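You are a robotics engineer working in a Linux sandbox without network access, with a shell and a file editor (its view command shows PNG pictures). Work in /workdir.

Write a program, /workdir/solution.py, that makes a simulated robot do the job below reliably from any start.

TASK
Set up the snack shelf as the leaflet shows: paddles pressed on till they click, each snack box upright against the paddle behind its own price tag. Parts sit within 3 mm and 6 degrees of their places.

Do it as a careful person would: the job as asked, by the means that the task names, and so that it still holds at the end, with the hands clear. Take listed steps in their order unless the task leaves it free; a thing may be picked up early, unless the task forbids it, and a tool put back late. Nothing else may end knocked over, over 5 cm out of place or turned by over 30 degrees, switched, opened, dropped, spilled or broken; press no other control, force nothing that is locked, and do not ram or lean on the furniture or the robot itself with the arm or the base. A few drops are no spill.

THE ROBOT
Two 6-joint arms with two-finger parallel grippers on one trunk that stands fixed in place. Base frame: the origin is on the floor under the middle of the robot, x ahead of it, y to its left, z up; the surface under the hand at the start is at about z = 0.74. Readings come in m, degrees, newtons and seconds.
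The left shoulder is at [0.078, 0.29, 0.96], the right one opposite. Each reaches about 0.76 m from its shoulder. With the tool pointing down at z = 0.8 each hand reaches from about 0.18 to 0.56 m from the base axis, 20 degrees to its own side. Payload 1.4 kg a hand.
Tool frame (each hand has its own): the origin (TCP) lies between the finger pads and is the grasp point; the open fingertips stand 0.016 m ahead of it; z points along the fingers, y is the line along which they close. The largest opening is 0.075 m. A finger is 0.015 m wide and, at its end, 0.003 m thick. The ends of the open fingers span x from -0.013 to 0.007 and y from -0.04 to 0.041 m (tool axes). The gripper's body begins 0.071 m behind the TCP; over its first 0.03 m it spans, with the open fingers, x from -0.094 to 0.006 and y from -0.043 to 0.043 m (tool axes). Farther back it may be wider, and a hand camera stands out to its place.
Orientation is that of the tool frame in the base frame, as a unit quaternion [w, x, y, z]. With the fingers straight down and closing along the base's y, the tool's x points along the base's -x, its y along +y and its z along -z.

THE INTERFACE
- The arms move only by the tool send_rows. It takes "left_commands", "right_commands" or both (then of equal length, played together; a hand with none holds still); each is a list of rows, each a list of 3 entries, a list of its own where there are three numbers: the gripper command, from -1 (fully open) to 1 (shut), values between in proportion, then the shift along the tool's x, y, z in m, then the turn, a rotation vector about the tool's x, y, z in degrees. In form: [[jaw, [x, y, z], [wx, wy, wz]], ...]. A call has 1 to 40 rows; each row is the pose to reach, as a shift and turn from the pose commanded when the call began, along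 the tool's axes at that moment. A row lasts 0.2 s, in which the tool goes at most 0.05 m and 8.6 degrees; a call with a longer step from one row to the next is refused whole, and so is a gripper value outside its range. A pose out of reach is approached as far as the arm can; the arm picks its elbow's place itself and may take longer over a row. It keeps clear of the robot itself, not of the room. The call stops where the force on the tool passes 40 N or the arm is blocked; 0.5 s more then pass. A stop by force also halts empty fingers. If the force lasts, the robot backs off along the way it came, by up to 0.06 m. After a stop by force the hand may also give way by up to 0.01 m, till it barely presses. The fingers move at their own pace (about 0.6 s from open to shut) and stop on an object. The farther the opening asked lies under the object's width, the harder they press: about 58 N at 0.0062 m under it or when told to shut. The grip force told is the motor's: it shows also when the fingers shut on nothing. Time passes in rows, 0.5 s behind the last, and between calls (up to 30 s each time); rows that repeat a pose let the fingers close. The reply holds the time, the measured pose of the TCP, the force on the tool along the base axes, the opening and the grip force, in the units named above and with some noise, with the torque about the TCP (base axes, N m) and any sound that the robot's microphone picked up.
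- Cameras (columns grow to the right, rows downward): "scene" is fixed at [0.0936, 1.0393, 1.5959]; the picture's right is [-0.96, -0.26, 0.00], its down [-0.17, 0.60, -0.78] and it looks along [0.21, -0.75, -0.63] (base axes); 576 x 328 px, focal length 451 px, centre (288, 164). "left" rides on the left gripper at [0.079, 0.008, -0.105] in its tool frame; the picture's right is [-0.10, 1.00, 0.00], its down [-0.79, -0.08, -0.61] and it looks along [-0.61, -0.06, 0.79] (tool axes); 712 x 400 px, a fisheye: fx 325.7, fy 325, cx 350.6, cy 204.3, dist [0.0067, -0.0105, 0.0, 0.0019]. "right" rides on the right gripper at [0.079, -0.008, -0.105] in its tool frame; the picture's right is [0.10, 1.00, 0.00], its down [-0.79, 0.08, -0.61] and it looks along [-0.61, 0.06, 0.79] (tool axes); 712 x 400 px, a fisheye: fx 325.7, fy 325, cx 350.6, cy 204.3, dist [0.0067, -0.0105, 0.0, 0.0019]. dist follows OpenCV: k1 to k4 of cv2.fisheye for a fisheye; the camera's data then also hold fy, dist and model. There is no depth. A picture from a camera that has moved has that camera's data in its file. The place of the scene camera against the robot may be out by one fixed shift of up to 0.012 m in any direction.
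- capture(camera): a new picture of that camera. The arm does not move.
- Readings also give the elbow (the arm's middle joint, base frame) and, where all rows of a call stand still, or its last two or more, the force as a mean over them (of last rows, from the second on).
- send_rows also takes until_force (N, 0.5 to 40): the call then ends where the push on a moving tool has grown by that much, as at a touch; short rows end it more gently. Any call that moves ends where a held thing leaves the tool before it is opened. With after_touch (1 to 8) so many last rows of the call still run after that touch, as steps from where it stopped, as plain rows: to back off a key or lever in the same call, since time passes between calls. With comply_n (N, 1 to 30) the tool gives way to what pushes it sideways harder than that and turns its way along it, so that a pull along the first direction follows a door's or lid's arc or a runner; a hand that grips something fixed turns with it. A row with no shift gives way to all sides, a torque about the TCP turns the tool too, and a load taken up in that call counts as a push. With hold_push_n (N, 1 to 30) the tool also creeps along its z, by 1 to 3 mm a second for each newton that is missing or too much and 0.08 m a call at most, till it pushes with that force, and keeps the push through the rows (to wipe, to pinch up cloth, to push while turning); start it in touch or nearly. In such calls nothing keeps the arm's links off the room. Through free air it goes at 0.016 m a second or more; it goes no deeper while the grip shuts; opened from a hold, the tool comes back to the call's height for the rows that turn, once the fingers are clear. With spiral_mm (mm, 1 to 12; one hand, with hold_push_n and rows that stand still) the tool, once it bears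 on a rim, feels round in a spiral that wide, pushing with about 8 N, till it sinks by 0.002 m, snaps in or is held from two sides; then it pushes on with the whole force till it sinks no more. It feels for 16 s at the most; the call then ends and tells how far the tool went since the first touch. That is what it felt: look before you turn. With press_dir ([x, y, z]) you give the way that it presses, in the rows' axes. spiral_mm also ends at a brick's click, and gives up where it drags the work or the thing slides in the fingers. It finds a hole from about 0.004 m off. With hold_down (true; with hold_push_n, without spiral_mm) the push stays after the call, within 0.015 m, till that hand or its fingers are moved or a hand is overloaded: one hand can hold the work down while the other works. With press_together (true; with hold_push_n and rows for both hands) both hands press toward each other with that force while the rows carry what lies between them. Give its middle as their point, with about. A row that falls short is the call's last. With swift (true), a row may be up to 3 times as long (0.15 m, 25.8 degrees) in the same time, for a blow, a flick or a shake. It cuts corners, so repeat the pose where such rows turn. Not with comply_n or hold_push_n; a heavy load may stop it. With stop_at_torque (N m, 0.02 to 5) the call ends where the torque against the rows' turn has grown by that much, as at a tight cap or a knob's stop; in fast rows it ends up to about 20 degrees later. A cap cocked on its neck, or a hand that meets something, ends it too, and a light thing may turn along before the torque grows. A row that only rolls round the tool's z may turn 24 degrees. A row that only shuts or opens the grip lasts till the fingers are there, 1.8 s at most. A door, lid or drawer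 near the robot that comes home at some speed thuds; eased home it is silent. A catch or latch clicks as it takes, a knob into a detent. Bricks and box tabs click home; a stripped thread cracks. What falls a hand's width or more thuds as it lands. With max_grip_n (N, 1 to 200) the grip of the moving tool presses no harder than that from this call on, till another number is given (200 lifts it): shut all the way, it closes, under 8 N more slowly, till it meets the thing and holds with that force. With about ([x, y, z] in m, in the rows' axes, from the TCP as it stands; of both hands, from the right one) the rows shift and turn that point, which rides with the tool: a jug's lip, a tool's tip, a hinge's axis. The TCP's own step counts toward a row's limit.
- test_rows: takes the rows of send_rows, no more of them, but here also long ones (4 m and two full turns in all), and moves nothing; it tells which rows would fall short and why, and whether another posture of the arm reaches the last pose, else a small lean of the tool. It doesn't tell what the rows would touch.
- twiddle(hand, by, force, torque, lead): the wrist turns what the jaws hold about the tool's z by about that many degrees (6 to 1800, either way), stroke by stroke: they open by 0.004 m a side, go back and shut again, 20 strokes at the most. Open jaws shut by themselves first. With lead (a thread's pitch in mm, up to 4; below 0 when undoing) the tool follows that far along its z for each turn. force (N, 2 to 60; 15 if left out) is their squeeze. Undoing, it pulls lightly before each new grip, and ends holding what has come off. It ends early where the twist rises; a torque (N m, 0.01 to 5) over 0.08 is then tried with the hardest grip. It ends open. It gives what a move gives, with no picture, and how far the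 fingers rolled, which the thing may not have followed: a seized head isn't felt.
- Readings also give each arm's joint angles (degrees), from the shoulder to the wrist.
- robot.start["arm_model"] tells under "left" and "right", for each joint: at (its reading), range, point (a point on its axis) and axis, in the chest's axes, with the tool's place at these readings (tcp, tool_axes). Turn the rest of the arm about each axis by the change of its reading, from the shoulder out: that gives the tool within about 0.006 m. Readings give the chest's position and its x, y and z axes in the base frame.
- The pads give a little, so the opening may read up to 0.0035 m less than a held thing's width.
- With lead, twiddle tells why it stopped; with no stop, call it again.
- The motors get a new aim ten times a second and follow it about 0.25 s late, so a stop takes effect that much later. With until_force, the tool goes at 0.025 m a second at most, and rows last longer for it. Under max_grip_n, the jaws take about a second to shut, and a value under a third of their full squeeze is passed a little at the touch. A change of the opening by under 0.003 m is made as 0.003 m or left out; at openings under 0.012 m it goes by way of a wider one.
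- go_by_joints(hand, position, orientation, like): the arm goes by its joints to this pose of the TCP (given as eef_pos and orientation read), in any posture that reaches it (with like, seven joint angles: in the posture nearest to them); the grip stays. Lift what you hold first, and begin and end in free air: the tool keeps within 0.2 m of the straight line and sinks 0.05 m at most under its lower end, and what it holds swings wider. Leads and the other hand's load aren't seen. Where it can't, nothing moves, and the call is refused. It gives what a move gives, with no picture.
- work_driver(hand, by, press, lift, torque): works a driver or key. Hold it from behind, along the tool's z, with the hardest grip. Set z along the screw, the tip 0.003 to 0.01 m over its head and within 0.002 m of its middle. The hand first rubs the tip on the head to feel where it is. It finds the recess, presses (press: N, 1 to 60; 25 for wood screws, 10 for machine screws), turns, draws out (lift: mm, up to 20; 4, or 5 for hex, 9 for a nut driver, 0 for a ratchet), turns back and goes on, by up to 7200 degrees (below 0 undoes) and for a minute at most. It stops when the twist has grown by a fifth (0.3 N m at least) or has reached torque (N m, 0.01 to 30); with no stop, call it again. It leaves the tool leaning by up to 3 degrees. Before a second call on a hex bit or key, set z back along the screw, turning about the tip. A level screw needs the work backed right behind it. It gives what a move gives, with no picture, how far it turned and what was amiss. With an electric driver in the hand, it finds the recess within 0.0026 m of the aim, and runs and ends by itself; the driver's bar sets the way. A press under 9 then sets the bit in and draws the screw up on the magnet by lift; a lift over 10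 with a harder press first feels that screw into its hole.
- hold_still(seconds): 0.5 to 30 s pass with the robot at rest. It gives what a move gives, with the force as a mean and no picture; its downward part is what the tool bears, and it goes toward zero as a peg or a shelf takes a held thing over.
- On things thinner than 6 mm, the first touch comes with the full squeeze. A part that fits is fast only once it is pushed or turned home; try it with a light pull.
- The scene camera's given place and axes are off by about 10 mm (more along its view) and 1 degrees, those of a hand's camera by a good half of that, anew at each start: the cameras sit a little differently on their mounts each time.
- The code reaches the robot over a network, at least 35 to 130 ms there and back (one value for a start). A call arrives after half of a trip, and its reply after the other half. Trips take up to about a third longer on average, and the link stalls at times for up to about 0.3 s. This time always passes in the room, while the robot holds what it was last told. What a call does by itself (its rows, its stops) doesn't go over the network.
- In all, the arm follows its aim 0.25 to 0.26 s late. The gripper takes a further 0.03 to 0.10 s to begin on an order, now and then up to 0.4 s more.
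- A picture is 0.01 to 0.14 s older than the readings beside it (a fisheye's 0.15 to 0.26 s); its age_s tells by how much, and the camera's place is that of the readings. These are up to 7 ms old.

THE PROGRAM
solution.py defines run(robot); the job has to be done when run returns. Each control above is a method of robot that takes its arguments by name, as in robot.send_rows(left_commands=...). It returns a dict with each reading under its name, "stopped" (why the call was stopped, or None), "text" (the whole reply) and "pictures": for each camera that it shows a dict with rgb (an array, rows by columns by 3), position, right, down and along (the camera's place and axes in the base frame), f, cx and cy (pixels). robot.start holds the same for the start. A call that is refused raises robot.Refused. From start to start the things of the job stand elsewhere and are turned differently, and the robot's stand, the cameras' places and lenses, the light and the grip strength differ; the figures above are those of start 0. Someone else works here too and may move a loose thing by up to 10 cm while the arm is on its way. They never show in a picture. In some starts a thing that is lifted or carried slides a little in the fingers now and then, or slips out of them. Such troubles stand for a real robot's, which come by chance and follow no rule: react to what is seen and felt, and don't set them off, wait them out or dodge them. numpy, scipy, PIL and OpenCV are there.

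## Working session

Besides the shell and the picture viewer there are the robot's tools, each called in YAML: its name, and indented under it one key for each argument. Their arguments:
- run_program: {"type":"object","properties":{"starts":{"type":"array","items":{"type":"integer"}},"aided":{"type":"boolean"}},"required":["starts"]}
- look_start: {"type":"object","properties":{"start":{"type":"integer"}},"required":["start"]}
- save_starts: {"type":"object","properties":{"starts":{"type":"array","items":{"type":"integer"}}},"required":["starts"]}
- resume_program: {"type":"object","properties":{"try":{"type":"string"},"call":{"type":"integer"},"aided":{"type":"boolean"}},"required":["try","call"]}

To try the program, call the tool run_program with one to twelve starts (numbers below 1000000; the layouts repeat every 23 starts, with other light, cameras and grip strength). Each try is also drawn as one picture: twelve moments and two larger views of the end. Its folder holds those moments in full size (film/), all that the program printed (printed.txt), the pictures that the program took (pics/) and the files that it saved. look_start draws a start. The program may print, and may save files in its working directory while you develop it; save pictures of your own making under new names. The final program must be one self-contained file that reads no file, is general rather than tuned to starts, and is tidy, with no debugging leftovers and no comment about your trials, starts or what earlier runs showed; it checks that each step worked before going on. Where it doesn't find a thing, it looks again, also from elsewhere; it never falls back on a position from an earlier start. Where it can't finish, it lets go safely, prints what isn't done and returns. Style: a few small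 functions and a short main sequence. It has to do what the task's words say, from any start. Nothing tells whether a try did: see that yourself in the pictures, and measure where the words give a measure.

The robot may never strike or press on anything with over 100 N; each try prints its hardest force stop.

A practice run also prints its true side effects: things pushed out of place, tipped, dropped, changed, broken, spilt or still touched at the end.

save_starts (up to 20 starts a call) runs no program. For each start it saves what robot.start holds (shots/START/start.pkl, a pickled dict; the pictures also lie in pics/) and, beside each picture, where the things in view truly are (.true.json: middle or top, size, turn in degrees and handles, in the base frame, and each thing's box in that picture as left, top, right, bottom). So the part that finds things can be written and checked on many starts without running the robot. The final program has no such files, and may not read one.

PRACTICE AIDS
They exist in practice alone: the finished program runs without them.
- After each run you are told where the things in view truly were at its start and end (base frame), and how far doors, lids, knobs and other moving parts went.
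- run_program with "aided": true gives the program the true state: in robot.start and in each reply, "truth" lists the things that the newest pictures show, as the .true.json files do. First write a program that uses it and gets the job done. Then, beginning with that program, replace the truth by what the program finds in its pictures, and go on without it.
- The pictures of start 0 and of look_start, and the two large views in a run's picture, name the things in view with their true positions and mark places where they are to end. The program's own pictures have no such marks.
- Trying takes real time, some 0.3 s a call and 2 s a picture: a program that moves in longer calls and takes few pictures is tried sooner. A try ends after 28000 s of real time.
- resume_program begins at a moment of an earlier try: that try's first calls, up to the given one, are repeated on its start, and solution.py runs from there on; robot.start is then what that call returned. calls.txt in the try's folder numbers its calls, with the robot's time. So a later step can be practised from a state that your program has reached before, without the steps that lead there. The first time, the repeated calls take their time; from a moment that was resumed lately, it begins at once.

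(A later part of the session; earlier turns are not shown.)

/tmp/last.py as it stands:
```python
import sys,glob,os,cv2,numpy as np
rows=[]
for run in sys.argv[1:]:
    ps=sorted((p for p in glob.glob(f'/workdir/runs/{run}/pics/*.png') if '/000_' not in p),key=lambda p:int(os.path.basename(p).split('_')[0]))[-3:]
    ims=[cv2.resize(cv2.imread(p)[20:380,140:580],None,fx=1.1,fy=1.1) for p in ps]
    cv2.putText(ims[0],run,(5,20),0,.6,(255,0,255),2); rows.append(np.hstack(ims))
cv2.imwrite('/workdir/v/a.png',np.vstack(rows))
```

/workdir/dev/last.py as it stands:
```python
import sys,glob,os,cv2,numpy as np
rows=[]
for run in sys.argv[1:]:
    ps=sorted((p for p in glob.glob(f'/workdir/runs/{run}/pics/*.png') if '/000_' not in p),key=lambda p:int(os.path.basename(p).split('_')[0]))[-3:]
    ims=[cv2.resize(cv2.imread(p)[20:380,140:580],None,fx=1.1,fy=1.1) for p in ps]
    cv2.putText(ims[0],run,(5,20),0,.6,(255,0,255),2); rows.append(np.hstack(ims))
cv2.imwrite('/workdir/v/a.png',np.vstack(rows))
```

run_program:
  starts: [224,225,226,227,228,229]

```text
start 224: the program ran to its end; ended at 1023 s after 428 calls; force stops 0; side effects: none; picture: runs/055_start224/film.png
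truly, at the start (base frame, m): spare snack shelf middle [0.539, -0.048, 0.775], turned -92.0 degrees; lane divider middle [0.451, -0.231, 0.775], turned -82.0 degrees; lane divider middle [0.457, -0.274, 0.775], turned -82.0 degrees; pusher track middle [0.519, 0.142, 0.755], turned 85.0 degrees; yellow price tag middle [0.452, -0.36, 0.761], turned -87.0 degrees; yellow oat bites box middle [0.527, 0.292, 0.787], turned -118.0 degrees; pusher track middle [0.487, 0.216, 0.755], turned -90.0 degrees; red price tag middle [0.38, -0.363, 0.761], turned -87.0 degrees; red raisins box middle [0.643, 0.389, 0.787], turned 94.0 degrees; pusher track middle [0.273, 0.178, 0.755], turned 29.0 degrees; green price tag middle [0.416, -0.361, 0.761], turned -87.0 degrees; green apple chips box middle [0.311, -0.43, 0.787], turned 60.0 degrees; pusher paddle middle [0.64, -0.438, 0.753], turned -130.0 degrees; pusher paddle middle [0.617, -0.347, 0.777], turned -93.0 degrees; pusher paddle middle [0.454, -0.493, 0.777], turned -89.0 degrees; tag block middle [0.416, -0.361, 0.747], turned -87.0 degrees
truly, at the end (base frame, m): spare snack shelf middle [0.539, -0.048, 0.775], turned -92.0 degrees; lane divider middle [0.547, -0.004, 0.783], turned -92.0 degrees; lane divider middle [0.543, -0.093, 0.783], turned -92.0 degrees; pusher track middle [0.548, 0.041, 0.767], turned -93.0 degrees; yellow price tag middle [0.455, 0.044, 0.775], turned -92.0 degrees; yellow oat bites box middle [0.578, 0.04, 0.813], turned -92.0 degrees; pusher track middle [0.542, -0.138, 0.767], turned -92.0 degrees; red price tag middle [0.452, -0.046, 0.775], turned -92.0 degrees; red raisins box middle [0.575, -0.051, 0.813], turned 88.0 degrees; pusher track middle [0.545, -0.049, 0.767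], turned -92.0 degrees; green price tag middle [0.449, -0.136, 0.775], turned -92.0 degrees; green apple chips box middle [0.571, -0.141, 0.813], turned 88.0 degrees; pusher paddle middle [0.603, -0.14, 0.804], turned -92.0 degrees; tag block middle [0.415, -0.36, 0.747], turned -88.0 degrees; divider rack middle [0.454, -0.254, 0.75], turned 8.0 degrees
The shelf is set up.

start 225: the program ran to its end; ended at 1113 s after 488 calls; force stops 0; side effects: none; picture: runs/055_start225/film.png
truly, at the start (base frame, m): spare snack shelf middle [0.524, 0.143, 0.775], turned -71.0 degrees; lane divider middle [0.593, -0.058, 0.775], turned -99.0 degrees; lane divider middle [0.587, -0.102, 0.775], turned -99.0 degrees; pusher track middle [0.288, 0.158, 0.755], turned -171.0 degrees; yellow price tag middle [0.378, -0.141, 0.761], turned -89.0 degrees; yellow oat bites box middle [0.313, 0.492, 0.787], turned -4.0 degrees; pusher track middle [0.419, 0.378, 0.755], turned -121.0 degrees; red price tag middle [0.306, -0.142, 0.761], turned -89.0 degrees; red raisins box middle [0.467, 0.519, 0.787], turned -109.0 degrees; pusher track middle [0.559, 0.51, 0.755], turned -11.0 degrees; green price tag middle [0.342, -0.141, 0.761], turned -89.0 degrees; green apple chips box middle [0.385, -0.338, 0.787], turned 147.0 degrees; pusher paddle middle [0.633, -0.207, 0.753], turned 88.0 degrees; pusher paddle middle [0.517, -0.196, 0.777], turned -107.0 degrees; pusher paddle middle [0.549, -0.333, 0.753], turned -94.0 degrees; tag block middle [0.342, -0.141, 0.747], turned -89.0 degrees
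truly, at the end (base frame, m): spare snack shelf middle [0.524, 0.143, 0.775], turned -71.0 degrees; lane divider middle [0.515, 0.187, 0.783], turned -71.0 degrees; lane divider middle [0.543, 0.102, 0.783], turned -71.0 degrees; pusher track middle [0.558, 0.059, 0.767], turned -71.0 degrees; yellow price tag middle [0.412, 0.201, 0.775], turned -71.0 degrees; yellow oat bites box middle [0.528, 0.24, 0.813], turned -70.0 degrees; pusher track middle [0.529, 0.145, 0.767], turned -72.0 degrees; red price tag middle [0.441, 0.116, 0.775], turned -71.0 degrees; red raisins box middle [0.556, 0.155, 0.813], turned -71.0 degrees; pusher track middle [0.5, 0.23, 0.767], turned -71.0 degrees; green price tag middle [0.47, 0.029, 0.775], turned -71.0 degrees; green apple chips box middle [0.585, 0.068, 0.813], turned 108.0 degrees; pusher paddle middle [0.558, 0.25, 0.804], turned -71.0 degrees; tag block middle [0.34, -0.135, 0.747], turned -89.0 degrees
truly, parts that move: deposit bin drawer slides from 0 (shut) to 260 (open) mm: 0 at the start, 0 to 0 on the way, 0 at the end
The shelf is set up.

start 226: the program ran to its end; ended at 1148 s after 477 calls; force stops 0; side effects: none; picture: runs/055_start226/film.png
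truly, at the start (base frame, m): spare snack shelf middle [0.441, -0.041, 0.775], turned -92.0 degrees; lane divider middle [0.35, -0.223, 0.775], turned -96.0 degrees; lane divider middle [0.346, -0.267, 0.775], turned -96.0 degrees; pusher track middle [0.587, -0.098, 0.755], turned 7.0 degrees; yellow price tag middle [0.323, -0.339, 0.761], turned -66.0 degrees; yellow oat bites box middle [0.465, 0.281, 0.787], turned -120.0 degrees; pusher track middle [0.264, -0.066, 0.755], turned -157.0 degrees; red price tag middle [0.257, -0.367, 0.761], turned -66.0 degrees; red raisins box middle [0.549, 0.306, 0.787], turned -55.0 degrees; pusher track middle [0.352, 0.171, 0.755], turned 64.0 degrees; green price tag middle [0.29, -0.353, 0.761], turned -66.0 degrees; green apple chips box middle [0.394, -0.463, 0.787], turned -80.0 degrees; pusher paddle middle [0.613, -0.414, 0.753], turned 45.0 degrees; pusher paddle middle [0.566, -0.305, 0.777], turned -126.0 degrees; pusher paddle middle [0.509, -0.456, 0.777], turned -89.0 degrees; divider rack middle [0.348, -0.245, 0.75], turned -6.0 degrees
truly, at the end (base frame, m): spare snack shelf middle [0.441, -0.041, 0.775], turned -92.0 degrees; lane divider middle [0.445, -0.086, 0.783], turned -92.0 degrees; lane divider middle [0.448, 0.004, 0.783], turned -92.0 degrees; pusher track middle [0.447, -0.041, 0.767], turned -92.0 degrees; yellow price tag middle [0.356, 0.051, 0.775], turned -92.0 degrees; yellow oat bites box middle [0.479, 0.048, 0.813], turned -91.0 degrees; pusher track middle [0.444, -0.131, 0.767], turned -92.0 degrees; red price tag middle [0.354, -0.037, 0.775], turned -92.0 degrees; red raisins box middle [0.476, -0.043, 0.813], turned -91.0 degrees; pusher track middle [0.449, 0.049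, 0.767], turned -93.0 degrees; green price tag middle [0.351, -0.128, 0.775], turned -92.0 degrees; green apple chips box middle [0.474, -0.132, 0.813], turned -92.0 degrees; pusher paddle middle [0.505, -0.133, 0.804], turned -91.0 degrees; tag block middle [0.291, -0.352, 0.747], turned -67.0 degrees; divider rack middle [0.347, -0.247, 0.75], turned -6.0 degrees
The shelf is set up.

start 227: the program ran to its end; ended at 1000 s after 442 calls; force stops 0; side effects: none; picture: runs/055_start227/film.png
truly, at the start (base frame, m): spare snack shelf middle [0.477, 0.054, 0.775], turned -100.0 degrees; lane divider middle [0.378, -0.142, 0.775], turned -95.0 degrees; lane divider middle [0.374, -0.186, 0.775], turned -95.0 degrees; pusher track middle [0.409, 0.243, 0.755], turned -91.0 degrees; yellow price tag middle [0.451, -0.266, 0.761], turned -84.0 degrees; yellow oat bites box middle [0.418, 0.39, 0.787], turned -115.0 degrees; pusher track middle [0.42, 0.307, 0.755], turned -93.0 degrees; red price tag middle [0.379, -0.274, 0.761], turned -84.0 degrees; red raisins box middle [0.472, 0.505, 0.787], turned -63.0 degrees; pusher track middle [0.274, 0.499, 0.755], turned -32.0 degrees; green price tag middle [0.415, -0.27, 0.761], turned -84.0 degrees; green apple chips box middle [0.314, -0.295, 0.787], turned -115.0 degrees; pusher paddle middle [0.63, -0.263, 0.777], turned -70.0 degrees; pusher paddle middle [0.571, -0.196, 0.777], turned -87.0 degrees; pusher paddle middle [0.528, -0.38, 0.753], turned -161.0 degrees; tag block middle [0.415, -0.27, 0.747], turned -84.0 degrees
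truly, at the end (base frame, m): spare snack shelf middle [0.477, 0.054, 0.775], turned -100.0 degrees; lane divider middle [0.49, 0.097, 0.783], turned -99.0 degrees; lane divider middle [0.475, 0.009, 0.783], turned 80.0 degrees; pusher track middle [0.467, -0.036, 0.767], turned -100.0 degrees; yellow price tag middle [0.406, 0.157, 0.775], turned -99.0 degrees; yellow oat bites box middle [0.527, 0.136, 0.813], turned -99.0 degrees; pusher track middle [0.498, 0.142, 0.767], turned -100.0 degrees; red price tag middle [0.391, 0.068, 0.775], turned -99.0 degrees; red raisins box middle [0.512, 0.049, 0.813], turned -100.0 degrees; pusher track middle [0.482, 0.053, 0.767], turned -100.0 degrees; green price tag middle [0.375, -0.021, 0.775], turned -100.0 degrees; green apple chips box middle [0.496, -0.042, 0.813], turned -100.0 degrees; pusher paddle middle [0.527, -0.046, 0.804], turned -100.0 degrees; tag block middle [0.411, -0.27, 0.747], turned -84.0 degrees; divider rack middle [0.375, -0.165, 0.75], turned -5.0 degrees
The shelf is set up.

start 228: the program ran to its end; ended at 1079 s after 450 calls; force stops 0; side effects: none; picture: runs/055_start228/film.png
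truly, at the start (base frame, m): spare snack shelf middle [0.477, 0.005, 0.775], turned -92.0 degrees; lane divider middle [0.385, -0.189, 0.775], turned -93.0 degrees; lane divider middle [0.382, -0.233, 0.775], turned -93.0 degrees; pusher track middle [0.491, 0.204, 0.755], turned -105.0 degrees; yellow price tag middle [0.397, -0.3, 0.761], turned -84.0 degrees; yellow oat bites box middle [0.392, 0.464, 0.787], turned 162.0 degrees; pusher track middle [0.259, 0.212, 0.755], turned 159.0 degrees; red price tag middle [0.325, -0.308, 0.761], turned -84.0 degrees; red raisins box middle [0.573, 0.415, 0.787], turned -57.0 degrees; pusher track middle [0.435, 0.324, 0.755], turned -95.0 degrees; green price tag middle [0.361, -0.304, 0.761], turned -84.0 degrees; green apple chips box middle [0.339, -0.434, 0.787], turned -134.0 degrees; pusher paddle middle [0.629, -0.326, 0.753], turned 117.0 degrees; pusher paddle middle [0.454, -0.306, 0.777], turned -95.0 degrees; pusher paddle middle [0.503, -0.433, 0.753], turned -135.0 degrees; tag block middle [0.361, -0.304, 0.747], turned -84.0 degrees
truly, at the end (base frame, m): spare snack shelf middle [0.477, 0.005, 0.775], turned -92.0 degrees; lane divider middle [0.485, 0.05, 0.783], turned -92.0 degrees; lane divider middle [0.481, -0.04, 0.783], turned -92.0 degrees; pusher track middle [0.483, 0.005, 0.767], turned -93.0 degrees; yellow price tag middle [0.393, 0.097, 0.775], turned -92.0 degrees; yellow oat bites box middle [0.516, 0.091, 0.813], turned 88.0 degrees; pusher track middle [0.486, 0.095, 0.767], turned -92.0 degrees; red price tag middle [0.39, 0.007, 0.775], turned -92.0 degrees; red raisins box middle [0.513, 0.002, 0.813], turned -92.0 degrees; pusher track middle [0.48, -0.085, 0.767],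 turned -93.0 degrees; green price tag middle [0.387, -0.082, 0.775], turned -92.0 degrees; green apple chips box middle [0.51, -0.086, 0.813], turned -92.0 degrees; tag block middle [0.359, -0.304, 0.747], turned -84.0 degrees; divider rack middle [0.383, -0.213, 0.75], turned -4.0 degrees
The shelf is set up.

start 229: the program ran to its end; ended at 1081 s after 482 calls; force stops 0; side effects: none; picture: runs/055_start229/film.png
truly, at the start (base frame, m): spare snack shelf middle [0.47, 0.048, 0.775], turned -89.0 degrees; lane divider middle [0.519, -0.145, 0.775], turned -86.0 degrees; lane divider middle [0.523, -0.189, 0.775], turned -86.0 degrees; pusher track middle [0.28, 0.312, 0.755], turned -2.0 degrees; yellow price tag middle [0.438, -0.272, 0.761], turned -95.0 degrees; yellow oat bites box middle [0.427, 0.383, 0.787], turned -78.0 degrees; pusher track middle [0.239, -0.018, 0.755], turned -47.0 degrees; red price tag middle [0.366, -0.266, 0.761], turned -95.0 degrees; red raisins box middle [0.46, 0.529, 0.787], turned 167.0 degrees; pusher track middle [0.295, 0.539, 0.755], turned -25.0 degrees; green price tag middle [0.402, -0.269, 0.761], turned -95.0 degrees; green apple chips box middle [0.42, -0.41, 0.787], turned -66.0 degrees; pusher paddle middle [0.594, -0.273, 0.753], turned 72.0 degrees; pusher paddle middle [0.498, -0.26, 0.777], turned -108.0 degrees; pusher paddle middle [0.56, -0.379, 0.777], turned -104.0 degrees; tag block middle [0.402, -0.269, 0.747], turned -95.0 degrees
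truly, at the end (base frame, m): spare snack shelf middle [0.47, 0.048, 0.775], turned -89.0 degrees; lane divider middle [0.475, 0.093, 0.783], turned -89.0 degrees; lane divider middle [0.475, 0.003, 0.783], turned -89.0 degrees; pusher track middle [0.476, 0.048, 0.767], turned -89.0 degrees; yellow price tag middle [0.382, 0.136, 0.775], turned -89.0 degrees; yellow oat bites box middle [0.505, 0.137, 0.813], turned -90.0 degrees; pusher track middle [0.475, 0.138, 0.767], turned -90.0 degrees; red price tag middle [0.383, 0.046, 0.775], turned -89.0 degrees; red raisins box middle [0.506, 0.049, 0.813], turned 91.0 degrees; pusher track middle [0.477, -0.042, 0.767], turned -89.0 degrees; green price tag middle [0.384, -0.044, 0.775], turned -89.0 degrees; green apple chips box middle [0.506, -0.041, 0.813], turned -89.0 degrees; pusher paddle middle [0.538, -0.041, 0.804], turned -89.0 degrees; tag block middle [0.414, -0.268, 0.747], turned -95.0 degrees
The shelf is set up.
```

```bash
cd /workdir; cat dev/tv.py; python3 dev/tv.py <<'EOF'
220: shelf [0.494, -0.062, 0.775] -84; divider [0.504, -0.106, 0.783] -84; divider [0.495, -0.016, 0.783] -84; track [0.491, 0.028, 0.767] -85; yellow tag [0.398, 0.019, 0.775] -84; yellow box [0.52, 0.029, 0.813] -85; track [0.509, -0.15, 0.767] -84; red tag [0.408, -0.071, 0.775] -84; red box [0.53, -0.058, 0.813] -84; track [0.5, -0.061, 0.767] -85; green tag [0.416, -0.161, 0.775] -84; green box [0.538, -0.146, 0.813] -84; paddle [0.569, -0.144, 0.804] -84; paddle [0.552, 0.034, 0.804] -85
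221: shelf [0.493, 0.094, 0.775] -89; divider [0.498, 0.139, 0.783] -89; divider [0.5, 0.05, 0.783] -88; track [0.499, 0.095, 0.767] -89; yellow tag [0.404, 0.181, 0.775] -89; yellow box [0.527, 0.184, 0.813] -88; track [0.497, 0.185, 0.767] -88; red tag [0.406, 0.091, 0.775] -88; red box [0.528, 0.097, 0.813] -88; track [0.501, 0.004, 0.767] -89; green tag [0.408, 0.001, 0.775] -89; green box [0.531, 0.006, 0.813] -88; paddle [0.562, 0.006, 0.804] -88; paddle [0.558, 0.186, 0.804] -88
222: shelf [0.524, 0.043, 0.775] -86; divider [0.527, 0.088, 0.783] -86; divider [0.533, -0.001, 0.783] -86; track [0.53, 0.043, 0.767] -87; yellow tag [0.432, 0.127, 0.775] -86; yellow box [0.554, 0.136, 0.813] -87; track [0.536, -0.046, 0.767] -86; red tag [0.437, 0.037, 0.775] -86; red box [0.56, 0.044, 0.813] -86; track [0.524, 0.133, 0.767] -86; green tag [0.443, -0.053, 0.775] -86; green box [0.565, -0.044, 0.813] -86
223: shelf [0.55, 0.013, 0.775] -74; divider [0.568, -0.029, 0.783] -74; divider [0.542, 0.058, 0.783] -74; track [0.556, 0.015, 0.767] -74; yellow tag [0.442, 0.075, 0.775] -74; yellow box [0.56, 0.108, 0.813] -73; track [0.531, 0.101, 0.767] -75; red tag [0.467, -0.012, 0.775] -74; red box [0.584, 0.023, 0.813] -75; track [0.581, -0.072, 0.767] -75; green tag [0.492, -0.098, 0.775] -74; green box [0.609, -0.065, 0.813] 107; paddle [0.59, 0.117, 0.804] -73
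224: shelf [0.539, -0.048, 0.775] -92; divider [0.547, -0.004, 0.783] -92; divider [0.543, -0.093, 0.783] -92; track [0.548, 0.041, 0.767] -93; yellow tag [0.455, 0.044, 0.775] -92; yellow box [0.578, 0.04, 0.813] -92; track [0.542, -0.138, 0.767] -92; red tag [0.452, -0.046, 0.775] -92; red box [0.575, -0.051, 0.813] 88; track [0.545, -0.049, 0.767] -92; green tag [0.449, -0.136, 0.775] -92; green box [0.571, -0.141, 0.813] 88; paddle [0.603, -0.14, 0.804] -92
225: shelf [0.524, 0.143, 0.775] -71; divider [0.515, 0.187, 0.783] -71; divider [0.543, 0.102, 0.783] -71; track [0.558, 0.059, 0.767] -71; yellow tag [0.412, 0.201, 0.775] -71; yellow box [0.528, 0.24, 0.813] -70; track [0.529, 0.145, 0.767] -72; red tag [0.441, 0.116, 0.775] -71; red box [0.556, 0.155, 0.813] -71; track [0.5, 0.23, 0.767] -71; green tag [0.47, 0.029, 0.775] -71; green box [0.585, 0.068, 0.813] 108; paddle [0.558, 0.25, 0.804] -71
226: shelf [0.441, -0.041, 0.775] -92; divider [0.445, -0.086, 0.783] -92; divider [0.448, 0.004, 0.783] -92; track [0.447, -0.041, 0.767] -92; yellow tag [0.356, 0.051, 0.775] -92; yellow box [0.479, 0.048, 0.813] -91; track [0.444, -0.131, 0.767] -92; red tag [0.354, -0.037, 0.775] -92; red box [0.476, -0.043, 0.813] -91; track [0.449, 0.049, 0.767] -93; green tag [0.351, -0.128, 0.775] -92; green box [0.474, -0.132, 0.813] -92; paddle [0.505, -0.133, 0.804] -91
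227: shelf [0.477, 0.054, 0.775] -100; divider [0.49, 0.097, 0.783] -99; divider [0.475, 0.009, 0.783] 80; track [0.467, -0.036, 0.767] -100; yellow tag [0.406, 0.157, 0.775] -99; yellow box [0.527, 0.136, 0.813] -99; track [0.498, 0.142, 0.767] -100; red tag [0.391, 0.068, 0.775] -99; red box [0.512, 0.049, 0.813] -100; track [0.482, 0.053, 0.767] -100; green tag [0.375, -0.021, 0.775] -100; green box [0.496, -0.042, 0.813] -100; paddle [0.527, -0.046, 0.804] -100
228: shelf [0.477, 0.005, 0.775] -92; divider [0.485, 0.05, 0.783] -92; divider [0.481, -0.04, 0.783] -92; track [0.483, 0.005, 0.767] -93; yellow tag [0.393, 0.097, 0.775] -92; yellow box [0.516, 0.091, 0.813] 88; track [0.486, 0.095, 0.767] -92; red tag [0.39, 0.007, 0.775] -92; red box [0.513, 0.002, 0.813] -92; track [0.48, -0.085, 0.767] -93; green tag [0.387, -0.082, 0.775] -92; green box [0.51, -0.086, 0.813] -92
229: shelf [0.47, 0.048, 0.775] -89; divider [0.475, 0.093, 0.783] -89; divider [0.475, 0.003, 0.783] -89; track [0.476, 0.048, 0.767] -89; yellow tag [0.382, 0.136, 0.775] -89; yellow box [0.505, 0.137, 0.813] -90; track [0.475, 0.138, 0.767] -90; red tag [0.383, 0.046, 0.775] -89; red box [0.506, 0.049, 0.813] 91; track [0.477, -0.042, 0.767] -89; green tag [0.384, -0.044, 0.775] -89; green box [0.506, -0.041, 0.813] -89; paddle [0.538, -0.041, 0.804] -89
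EOF
python3 dev/last.py 055_start224 055_start225 055_start226 055_start227 055_start228 055_start229
```

```text
import sys,re,numpy as np
"""stdin: lines 'N: <truly at the end text>' -> offsets in the shelf frame"""
for line in sys.stdin:
    if not line.strip(): continue
    n,rest=line.split(':',1)
    T=[(m[0].strip(),np.array(eval(m[1]))*1000,float(m[2])) for m in re.findall(r'([a-z ]+?) (?:middle )?(\[[^\]]*\]),? (?:turned )?(-?[\d.]+)',rest)]
    s=T[0]; a=np.radians(s[2]); R=np.array([[np.cos(a),np.sin(a)],[-np.sin(a),np.cos(a)]])
    out=[]
    for name,p,yaw in T[1:]:
        k=name.split()[-1]; x,y=R@(p-s[1])[:2]
        col={'yellow':-90,'red':0,'green':90}.get(name.split()[0])
        X=col if col is not None else min((-45,45) if k=='divider' else (-90,0,90),key=lambda v:abs(v-x))
        Y,Z={'divider':(5,783),'track':(5,767),'tag':(-87,775),'box':(35.3,813),'paddle':(66.3,804)}[k]
        d=np.array([x-X,y-Y,p[2]-Z]); dy=(yaw-s[2]+90)%180-90
        out.append((np.linalg.norm(d),abs(dy),name,d.round(1)))
    w=max(out,key=lambda o:o[0]); print(n,len(out),'parts; worst %.1f mm (%s %s), %.0f deg'%(w[0],w[2],w[3],max(o[1] for o in out)))
220 13 parts; worst 2.2 mm (yellow box [2.2 0.1 0. ]), 1 deg
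221 13 parts; worst 2.4 mm (red box [-2.4 -0.3  0. ]), 1 deg
222 11 parts; worst 1.7 mm (red box [1.5 0.7 0. ]), 1 deg
223 12 parts; worst 1.5 mm (yellow box [1.4 0.5 0. ]), 1 deg
224 12 parts; worst 1.9 mm (red box [1.7 0.8 0. ]), 1 deg
225 12 parts; worst 2.2 mm (green box [ 0.8 -2.   0. ]), 1 deg
226 12 parts; worst 1.5 mm (yellow tag [ 1.  -1.2  0. ]), 1 deg
227 12 parts; worst 1.6 mm (green tag [ 1.6 -0.4  0. ]), 1 deg
228 11 parts; worst 2.8 mm (yellow box [2.7 0.7 0. ]), 1 deg
229 12 parts; worst 2.0 mm (yellow box [1.6 1.2 0. ]), 1 deg
```

View /workdir/v/a.png

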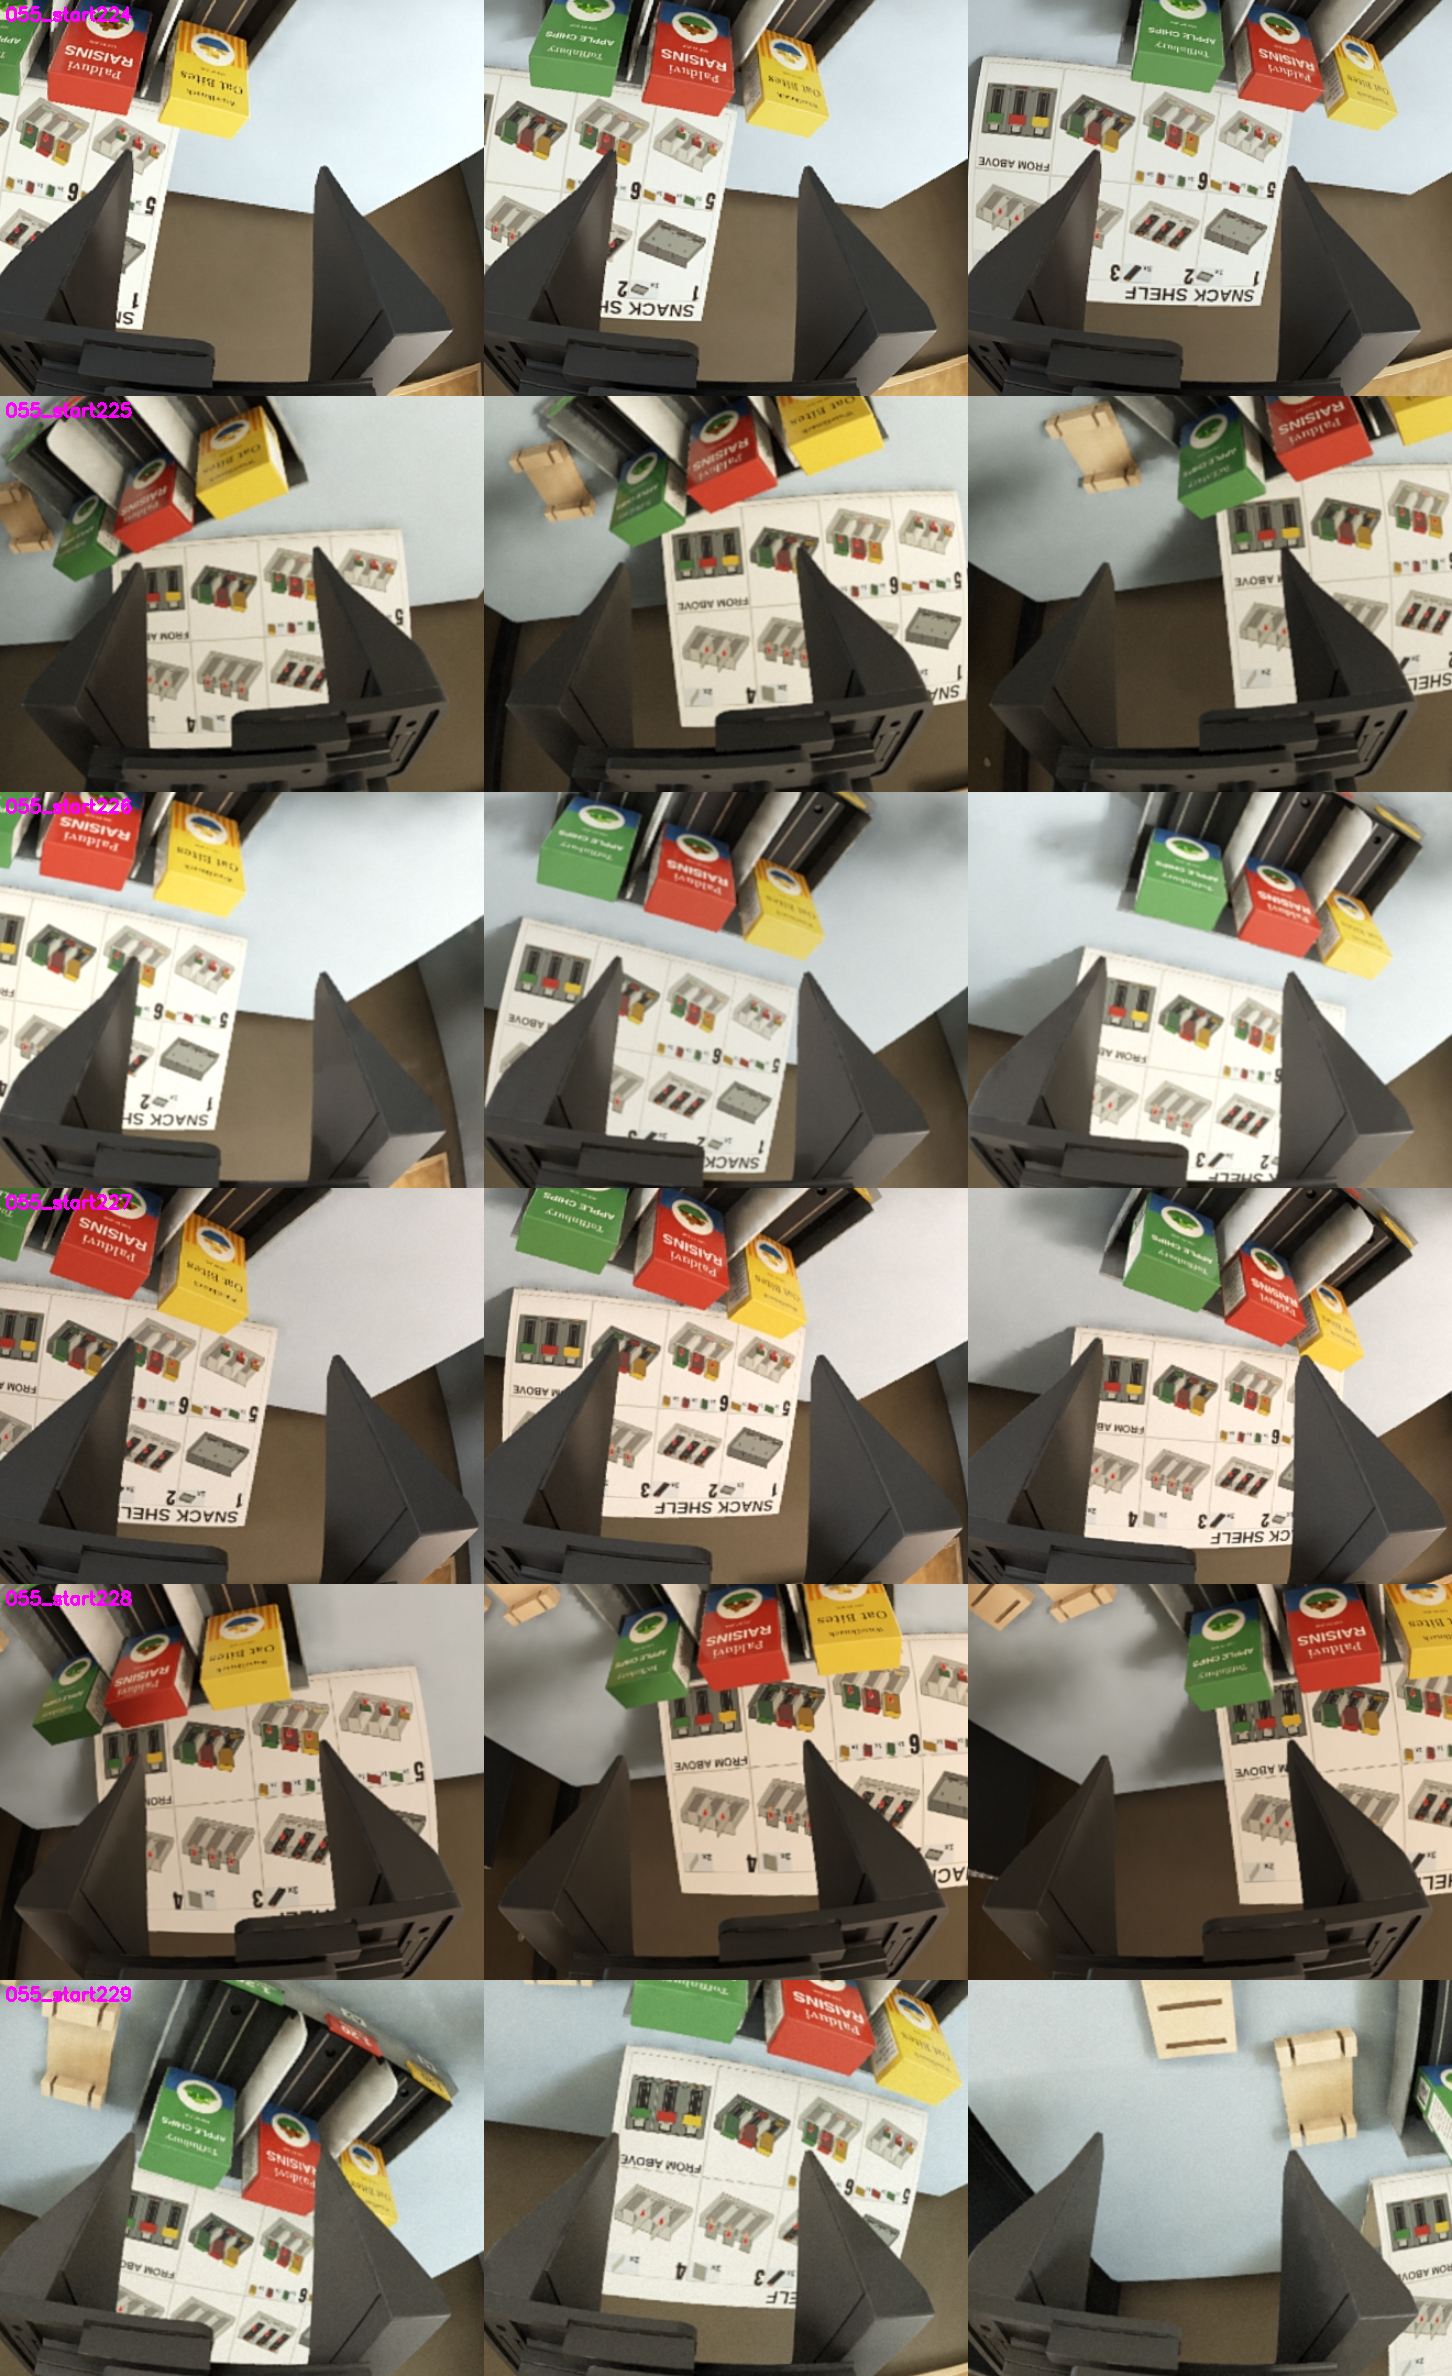

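run_program:
  starts: [230,231,232,233,234,235]

```text
start 230: the program ran to its end; ended at 1624 s after 709 calls; force stops 0; side effects: none; picture: runs/056_start230/film.png
truly, at the start (base frame, m): spare snack shelf middle [0.463, 0.004, 0.775], turned -90.0 degrees; lane divider middle [0.496, -0.168, 0.775], turned -85.0 degrees; lane divider middle [0.5, -0.212, 0.775], turned -85.0 degrees; pusher track middle [0.387, 0.244, 0.755], turned 104.0 degrees; yellow price tag middle [0.313, -0.238, 0.761], turned -106.0 degrees; yellow oat bites box middle [0.336, 0.411, 0.787], turned -74.0 degrees; pusher track middle [0.246, 0.07, 0.755], turned 154.0 degrees; red price tag middle [0.244, -0.218, 0.761], turned -106.0 degrees; red raisins box middle [0.465, 0.371, 0.787], turned -108.0 degrees; pusher track middle [0.606, 0.259, 0.755], turned 48.0 degrees; green price tag middle [0.278, -0.228, 0.761], turned -106.0 degrees; green apple chips box middle [0.404, -0.392, 0.787], turned -63.0 degrees; pusher paddle middle [0.675, -0.221, 0.753], turned 33.0 degrees; pusher paddle middle [0.589, -0.316, 0.777], turned -72.0 degrees; pusher paddle middle [0.409, -0.291, 0.777], turned -98.0 degrees; tag block middle [0.278, -0.228, 0.747], turned -106.0 degrees
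truly, at the end (base frame, m): spare snack shelf middle [0.463, 0.004, 0.775], turned -90.0 degrees; lane divider middle [0.468, 0.049, 0.783], turned -90.0 degrees; lane divider middle [0.469, -0.041, 0.783], turned -90.0 degrees; pusher track middle [0.468, 0.004, 0.767], turned -90.0 degrees; yellow price tag middle [0.375, 0.093, 0.775], turned -90.0 degrees; yellow oat bites box middle [0.498, 0.092, 0.813], turned -89.0 degrees; pusher track middle [0.468, 0.094, 0.767], turned -90.0 degrees; red price tag middle [0.375, 0.003, 0.775], turned -90.0 degrees; red raisins box middle [0.498, 0.004, 0.813], turned -89.0 degrees; pusher track middle [0.469, -0.086, 0.767], turned -90.0 degrees; green price tag middle [0.376, -0.087, 0.775], turned -90.0 degrees; green apple chips box middle [0.498, -0.086, 0.813], turned -89.0 degrees; pusher paddle middle [0.53, -0.086, 0.804], turned -89.0 degrees; tag block middle [0.281, -0.228, 0.747], turned -107.0 degrees; divider rack middle [0.498, -0.189, 0.75], turned 5.0 degrees
The shelf is set up.

start 231: the program ran to its end; ended at 1108 s after 474 calls; force stops 0; side effects: none; picture: runs/056_start231/film.png
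truly, at the start (base frame, m): spare snack shelf middle [0.52, 0.057, 0.775], turned -89.0 degrees; lane divider middle [0.485, -0.143, 0.775], turned -76.0 degrees; lane divider middle [0.495, -0.186, 0.775], turned -76.0 degrees; pusher track middle [0.312, 0.31, 0.755], turned 159.0 degrees; yellow price tag middle [0.401, -0.265, 0.761], turned -74.0 degrees; yellow oat bites box middle [0.447, 0.505, 0.787], turned -98.0 degrees; pusher track middle [0.54, 0.285, 0.755], turned -105.0 degrees; red price tag middle [0.332, -0.285, 0.761], turned -74.0 degrees; red raisins box middle [0.554, 0.52, 0.787], turned 153.0 degrees; pusher track middle [0.597, 0.404, 0.755], turned -104.0 degrees; green price tag middle [0.366, -0.275, 0.761], turned -74.0 degrees; green apple chips box middle [0.331, -0.382, 0.787], turned -155.0 degrees; pusher paddle middle [0.67, -0.322, 0.777], turned -59.0 degrees; pusher paddle middle [0.467, -0.309, 0.777], turned -102.0 degrees; pusher paddle middle [0.533, -0.304, 0.777], turned -85.0 degrees; tag block middle [0.366, -0.275, 0.747], turned -74.0 degrees
truly, at the end (base frame, m): spare snack shelf middle [0.52, 0.057, 0.775], turned -89.0 degrees; lane divider middle [0.525, 0.102, 0.783], turned -90.0 degrees; lane divider middle [0.525, 0.012, 0.783], turned -89.0 degrees; pusher track middle [0.525, 0.056, 0.767], turned -90.0 degrees; yellow price tag middle [0.431, 0.145, 0.775], turned -90.0 degrees; yellow oat bites box middle [0.554, 0.146, 0.813], turned -90.0 degrees; pusher track middle [0.526, -0.033, 0.767], turned -90.0 degrees; red price tag middle [0.432, 0.055, 0.775], turned -89.0 degrees; red raisins box middle [0.555, 0.058, 0.813], turned 91.0 degrees; pusher track middle [0.524, 0.147, 0.767],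 turned -89.0 degrees; green price tag middle [0.433, -0.035, 0.775], turned -89.0 degrees; green apple chips box middle [0.554, -0.034, 0.813], turned -89.0 degrees; tag block middle [0.372, -0.278, 0.747], turned -75.0 degrees
The shelf is set up.

start 232: the program ran to its end; ended at 1253 s after 522 calls; force stops 0; side effects: none; picture: runs/056_start232/film.png
truly, at the start (base frame, m): spare snack shelf middle [0.495, -0.003, 0.775], turned -90.0 degrees; lane divider middle [0.372, -0.193, 0.775], turned -75.0 degrees; lane divider middle [0.383, -0.236, 0.775], turned -75.0 degrees; pusher track middle [0.346, 0.206, 0.755], turned 84.0 degrees; yellow price tag middle [0.441, -0.315, 0.761], turned -90.0 degrees; yellow oat bites box middle [0.45, 0.317, 0.787], turned -81.0 degrees; pusher track middle [0.578, 0.316, 0.755], turned -2.0 degrees; red price tag middle [0.369, -0.315, 0.761], turned -90.0 degrees; red raisins box middle [0.421, 0.416, 0.787], turned -55.0 degrees; pusher track middle [0.255, 0.366, 0.755], turned -172.0 degrees; green price tag middle [0.405, -0.315, 0.761], turned -90.0 degrees; green apple chips box middle [0.27, -0.388, 0.787], turned -68.0 degrees; pusher paddle middle [0.7, -0.305, 0.777], turned -104.0 degrees; pusher paddle middle [0.609, -0.283, 0.777], turned -74.0 degrees; pusher paddle middle [0.447, -0.422, 0.753], turned -110.0 degrees; tag block middle [0.405, -0.315, 0.747], turned -90.0 degrees
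truly, at the end (base frame, m): spare snack shelf middle [0.495, -0.003, 0.775], turned -90.0 degrees; lane divider middle [0.5, 0.042, 0.783], turned -90.0 degrees; lane divider middle [0.501, -0.048, 0.783], turned -90.0 degrees; pusher track middle [0.5, 0.088, 0.767], turned -90.0 degrees; yellow price tag middle [0.407, 0.086, 0.775], turned -90.0 degrees; yellow oat bites box middle [0.53, 0.087, 0.813], turned -90.0 degrees; pusher track middle [0.501, -0.093, 0.767], turned -90.0 degrees; red price tag middle [0.407, -0.004, 0.775], turned -90.0 degrees; red raisins box middle [0.53, -0.004, 0.813], turned -90.0 degrees; pusher track middle [0.5, -0.003, 0.767], turned -90.0 degrees; green price tag middle [0.408, -0.094, 0.775], turned -90.0 degrees; green apple chips box middle [0.531, -0.093, 0.813], turned -90.0 degrees; pusher paddle middle [0.561, 0.088, 0.804], turned -90.0 degrees; tag block middle [0.406, -0.315, 0.747], turned -90.0 degrees; divider rack middle [0.378, -0.215, 0.75], turned 14.0 degrees
The shelf is set up.

start 233: the program ran to its end; ended at 978 s after 431 calls; force stops 0; side effects: none; picture: runs/056_start233/film.png
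truly, at the start (base frame, m): spare snack shelf middle [0.529, -0.057, 0.775], turned -94.0 degrees; lane divider middle [0.492, -0.234, 0.775], turned -91.0 degrees; lane divider middle [0.491, -0.278, 0.775], turned -91.0 degrees; pusher track middle [0.331, 0.062, 0.755], turned -131.0 degrees; yellow price tag middle [0.374, -0.333, 0.761], turned -53.0 degrees; yellow oat bites box middle [0.439, 0.408, 0.787], turned -69.0 degrees; pusher track middle [0.641, 0.2, 0.755], turned -27.0 degrees; red price tag middle [0.316, -0.376, 0.761], turned -53.0 degrees; red raisins box middle [0.449, 0.304, 0.787], turned -106.0 degrees; pusher track middle [0.521, 0.21, 0.755], turned 3.0 degrees; green price tag middle [0.345, -0.354, 0.761], turned -53.0 degrees; green apple chips box middle [0.46, -0.436, 0.787], turned -115.0 degrees; pusher paddle middle [0.669, -0.333, 0.777], turned -83.0 degrees; pusher paddle middle [0.535, -0.344, 0.777], turned -97.0 degrees; pusher paddle middle [0.543, -0.454, 0.777], turned -84.0 degrees; tag block middle [0.345, -0.354, 0.747], turned -53.0 degrees
truly, at the end (base frame, m): spare snack shelf middle [0.529, -0.057, 0.775], turned -94.0 degrees; lane divider middle [0.538, -0.012, 0.783], turned -94.0 degrees; lane divider middle [0.532, -0.102, 0.783], turned -94.0 degrees; pusher track middle [0.541, 0.033, 0.767], turned -95.0 degrees; yellow price tag middle [0.448, 0.038, 0.775], turned -94.0 degrees; yellow oat bites box middle [0.57, 0.03, 0.813], turned -94.0 degrees; pusher track middle [0.529, -0.147, 0.767], turned -94.0 degrees; red price tag middle [0.442, -0.051, 0.775], turned -94.0 degrees; red raisins box middle [0.565, -0.06, 0.813], turned -95.0 degrees; pusher track middle [0.535, -0.057, 0.767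], turned -94.0 degrees; green price tag middle [0.436, -0.141, 0.775], turned -93.0 degrees; green apple chips box middle [0.558, -0.15, 0.813], turned -94.0 degrees; pusher paddle middle [0.589, -0.151, 0.804], turned -94.0 degrees; tag block middle [0.345, -0.354, 0.747], turned -54.0 degrees; divider rack middle [0.491, -0.257, 0.75], turned -2.0 degrees
The shelf is set up.

start 234: the program ran to its end; ended at 1036 s after 447 calls; force stops 0; side effects: none; picture: runs/056_start234/film.png
truly, at the start (base frame, m): spare snack shelf middle [0.49, -0.09, 0.775], turned -87.0 degrees; lane divider middle [0.517, -0.278, 0.775], turned -88.0 degrees; lane divider middle [0.518, -0.322, 0.775], turned -88.0 degrees; pusher track middle [0.483, 0.136, 0.755], turned -67.0 degrees; yellow price tag middle [0.434, -0.412, 0.761], turned -82.0 degrees; yellow oat bites box middle [0.49, 0.246, 0.787], turned 88.0 degrees; pusher track middle [0.642, -0.099, 0.755], turned 175.0 degrees; red price tag middle [0.363, -0.422, 0.761], turned -82.0 degrees; red raisins box middle [0.631, 0.208, 0.787], turned -122.0 degrees; pusher track middle [0.297, 0.214, 0.755], turned 176.0 degrees; green price tag middle [0.399, -0.417, 0.761], turned -82.0 degrees; green apple chips box middle [0.389, -0.511, 0.787], turned 9.0 degrees; pusher paddle middle [0.743, -0.378, 0.777], turned -61.0 degrees; pusher paddle middle [0.537, -0.385, 0.777], turned -66.0 degrees; pusher paddle middle [0.504, -0.499, 0.777], turned -64.0 degrees; tag block middle [0.399, -0.417, 0.747], turned -82.0 degrees
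truly, at the end (base frame, m): spare snack shelf middle [0.49, -0.09, 0.775], turned -87.0 degrees; lane divider middle [0.493, -0.044, 0.783], turned -87.0 degrees; lane divider middle [0.499, -0.135, 0.783], turned -87.0 degrees; pusher track middle [0.501, -0.18, 0.767], turned -87.0 degrees; yellow price tag middle [0.399, -0.006, 0.775], turned -86.0 degrees; yellow oat bites box middle [0.521, 0.001, 0.813], turned 93.0 degrees; pusher track middle [0.491, 0.0, 0.767], turned -87.0 degrees; red price tag middle [0.403, -0.096, 0.775], turned -87.0 degrees; red raisins box middle [0.526, -0.088, 0.813], turned 93.0 degrees; pusher track middle [0.496, -0.089, 0.767], turned -87.0 degrees; green price tag middle [0.408, -0.184, 0.775], turned -87.0 degrees; green apple chips box middle [0.531, -0.178, 0.813], turned 93.0 degrees; pusher paddle middle [0.562, -0.177, 0.804], turned -87.0 degrees; tag block middle [0.395, -0.416, 0.747], turned -82.0 degrees; divider rack middle [0.517, -0.299, 0.75], turned 1.0 degrees
The shelf is set up.

start 235: the program ran to its end; ended at 1378 s after 562 calls; force stops 0; side effects: none; picture: runs/056_start235/film.png
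truly, at the start (base frame, m): spare snack shelf middle [0.418, -0.092, 0.775], turned -172.0 degrees; lane divider middle [0.492, -0.236, 0.775], turned -88.0 degrees; lane divider middle [0.493, -0.28, 0.775], turned -88.0 degrees; pusher track middle [0.234, 0.196, 0.755], turned 137.0 degrees; yellow price tag middle [0.361, -0.344, 0.761], turned -95.0 degrees; yellow oat bites box middle [0.459, 0.265, 0.787], turned 131.0 degrees; pusher track middle [0.643, 0.325, 0.755], turned 13.0 degrees; red price tag middle [0.289, -0.337, 0.761], turned -95.0 degrees; red raisins box middle [0.469, 0.424, 0.787], turned 82.0 degrees; pusher track middle [0.603, 0.149, 0.755], turned 139.0 degrees; green price tag middle [0.325, -0.34, 0.761], turned -95.0 degrees; green apple chips box middle [0.352, -0.427, 0.787], turned -89.0 degrees; pusher paddle middle [0.655, -0.312, 0.777], turned -103.0 degrees; pusher paddle middle [0.536, -0.398, 0.777], turned -67.0 degrees; pusher paddle middle [0.449, -0.448, 0.777], turned -88.0 degrees; tag block middle [0.325, -0.34, 0.747], turned -95.0 degrees
truly, at the end (base frame, m): spare snack shelf middle [0.418, -0.092, 0.775], turned -172.0 degrees; lane divider middle [0.464, -0.091, 0.783], turned 8.0 degrees; lane divider middle [0.374, -0.103, 0.783], turned 8.0 degrees; pusher track middle [0.508, -0.085, 0.767], turned -173.0 degrees; yellow price tag middle [0.495, 0.007, 0.775], turned 7.0 degrees; yellow oat bites box middle [0.511, -0.115, 0.813], turned 9.0 degrees; pusher track middle [0.33, -0.109, 0.767], turned -173.0 degrees; red price tag middle [0.406, -0.006, 0.775], turned 8.0 degrees; red raisins box middle [0.423, -0.127, 0.813], turned 8.0 degrees; pusher track middle [0.419, -0.097, 0.767], turned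 -173.0 degrees; green price tag middle [0.317, -0.018, 0.775], turned 8.0 degrees; green apple chips box middle [0.336, -0.139, 0.813], turned 8.0 degrees; pusher paddle middle [0.426, -0.158, 0.804], turned -172.0 degrees; pusher paddle middle [0.337, -0.17, 0.804], turned -172.0 degrees; pusher paddle middle [0.515, -0.146, 0.804], turned -172.0 degrees; tag block middle [0.327, -0.342, 0.747], turned -96.0 degrees
The shelf is set up.
```

```bash
cd /workdir; cmp solution.py keep/solution_054.py && echo same; python3 dev/tv.py <<'EOF'
230: shelf [0.463, 0.004, 0.775] -90; divider [0.468, 0.049, 0.783] -90; divider [0.469, -0.041, 0.783] -90; track [0.468, 0.004, 0.767] -90; yellow tag [0.375, 0.093, 0.775] -90; yellow box [0.498, 0.092, 0.813] -89; track [0.468, 0.094, 0.767] -90; red tag [0.375, 0.003, 0.775] -90; red box [0.498, 0.004, 0.813] -89; track [0.469, -0.086, 0.767] -90; green tag [0.376, -0.087, 0.775] -90; green box [0.498, -0.086, 0.813] -89; paddle [0.53, -0.086, 0.804] -89
231: shelf [0.52, 0.057, 0.775] -89; divider [0.525, 0.102, 0.783] -90; divider [0.525, 0.012, 0.783] -89; track [0.525, 0.056, 0.767] -90; yellow tag [0.431, 0.145, 0.775] -90; yellow box [0.554, 0.146, 0.813] -90; track [0.526, -0.033, 0.767] -90; red tag [0.432, 0.055, 0.775] -89; red box [0.555, 0.058, 0.813] 91; track [0.524, 0.147, 0.767] -89; green tag [0.433, -0.035, 0.775] -89; green box [0.554, -0.034, 0.813] -89
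232: shelf [0.495, -0.003, 0.775] -90; divider [0.5, 0.042, 0.783] -90; divider [0.501, -0.048, 0.783] -90; track [0.5, 0.088, 0.767] -90; yellow tag [0.407, 0.086, 0.775] -90; yellow box [0.53, 0.087, 0.813] -90; track [0.501, -0.093, 0.767] -90; red tag [0.407, -0.004, 0.775] -90; red box [0.53, -0.004, 0.813] -90; track [0.5, -0.003, 0.767] -90; green tag [0.408, -0.094, 0.775] -90; green box [0.531, -0.093, 0.813] -90; paddle [0.561, 0.088, 0.804] -90
233: shelf [0.529, -0.057, 0.775] -94; divider [0.538, -0.012, 0.783] -94; divider [0.532, -0.102, 0.783] -94; track [0.541, 0.033, 0.767] -95; yellow tag [0.448, 0.038, 0.775] -94; yellow box [0.57, 0.03, 0.813] -94; track [0.529, -0.147, 0.767] -94; red tag [0.442, -0.051, 0.775] -94; red box [0.565, -0.06, 0.813] -95; track [0.535, -0.057, 0.767] -94; green tag [0.436, -0.141, 0.775] -93; green box [0.558, -0.15, 0.813] -94; paddle [0.589, -0.151, 0.804] -94
234: shelf [0.49, -0.09, 0.775] -87; divider [0.493, -0.044, 0.783] -87; divider [0.499, -0.135, 0.783] -87; track [0.501, -0.18, 0.767] -87; yellow tag [0.399, -0.006, 0.775] -86; yellow box [0.521, 0.001, 0.813] 93; track [0.491, 0.0, 0.767] -87; red tag [0.403, -0.096, 0.775] -87; red box [0.526, -0.088, 0.813] 93; track [0.496, -0.089, 0.767] -87; green tag [0.408, -0.184, 0.775] -87; green box [0.531, -0.178, 0.813] 93; paddle [0.562, -0.177, 0.804] -87
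235: shelf [0.418, -0.092, 0.775] -172; divider [0.464, -0.091, 0.783] 8; divider [0.374, -0.103, 0.783] 8; track [0.508, -0.085, 0.767] -173; yellow tag [0.495, 0.007, 0.775] 7; yellow box [0.511, -0.115, 0.813] 9; track [0.33, -0.109, 0.767] -173; red tag [0.406, -0.006, 0.775] 8; red box [0.423, -0.127, 0.813] 8; track [0.419, -0.097, 0.767] -173; green tag [0.317, -0.018, 0.775] 8; green box [0.336, -0.139, 0.813] 8; paddle [0.426, -0.158, 0.804] -172; paddle [0.337, -0.17, 0.804] -172; paddle [0.515, -0.146, 0.804] -172
EOF
python3 dev/last.py 056_start230 056_start231 056_start232 056_start233 056_start234 056_start235; python3 -c "
import cv2; a=cv2.imread('/workdir/v/a.png'); cv2.imwrite('/workdir/v/a.png',cv2.resize(a,None,fx=.6,fy=.6,interpolation=cv2.INTER_AREA))"
```

```text
same
230 12 parts; worst 2.0 mm (yellow box [ 2.  -0.3  0. ]), 1 deg
231 11 parts; worst 3.3 mm (green box [ 1.6 -2.9  0. ]), 1 deg
232 12 parts; worst 1.4 mm (yellow tag [ 1. -1.  0.]), 0 deg
233 12 parts; worst 1.3 mm (track [-0.2  1.3  0. ]), 1 deg
234 12 parts; worst 1.7 mm (divider [0.4 1.6 0. ]), 1 deg
235 14 parts; worst 2.3 mm (green box [-2.3 -0.2  0. ]), 1 deg
```

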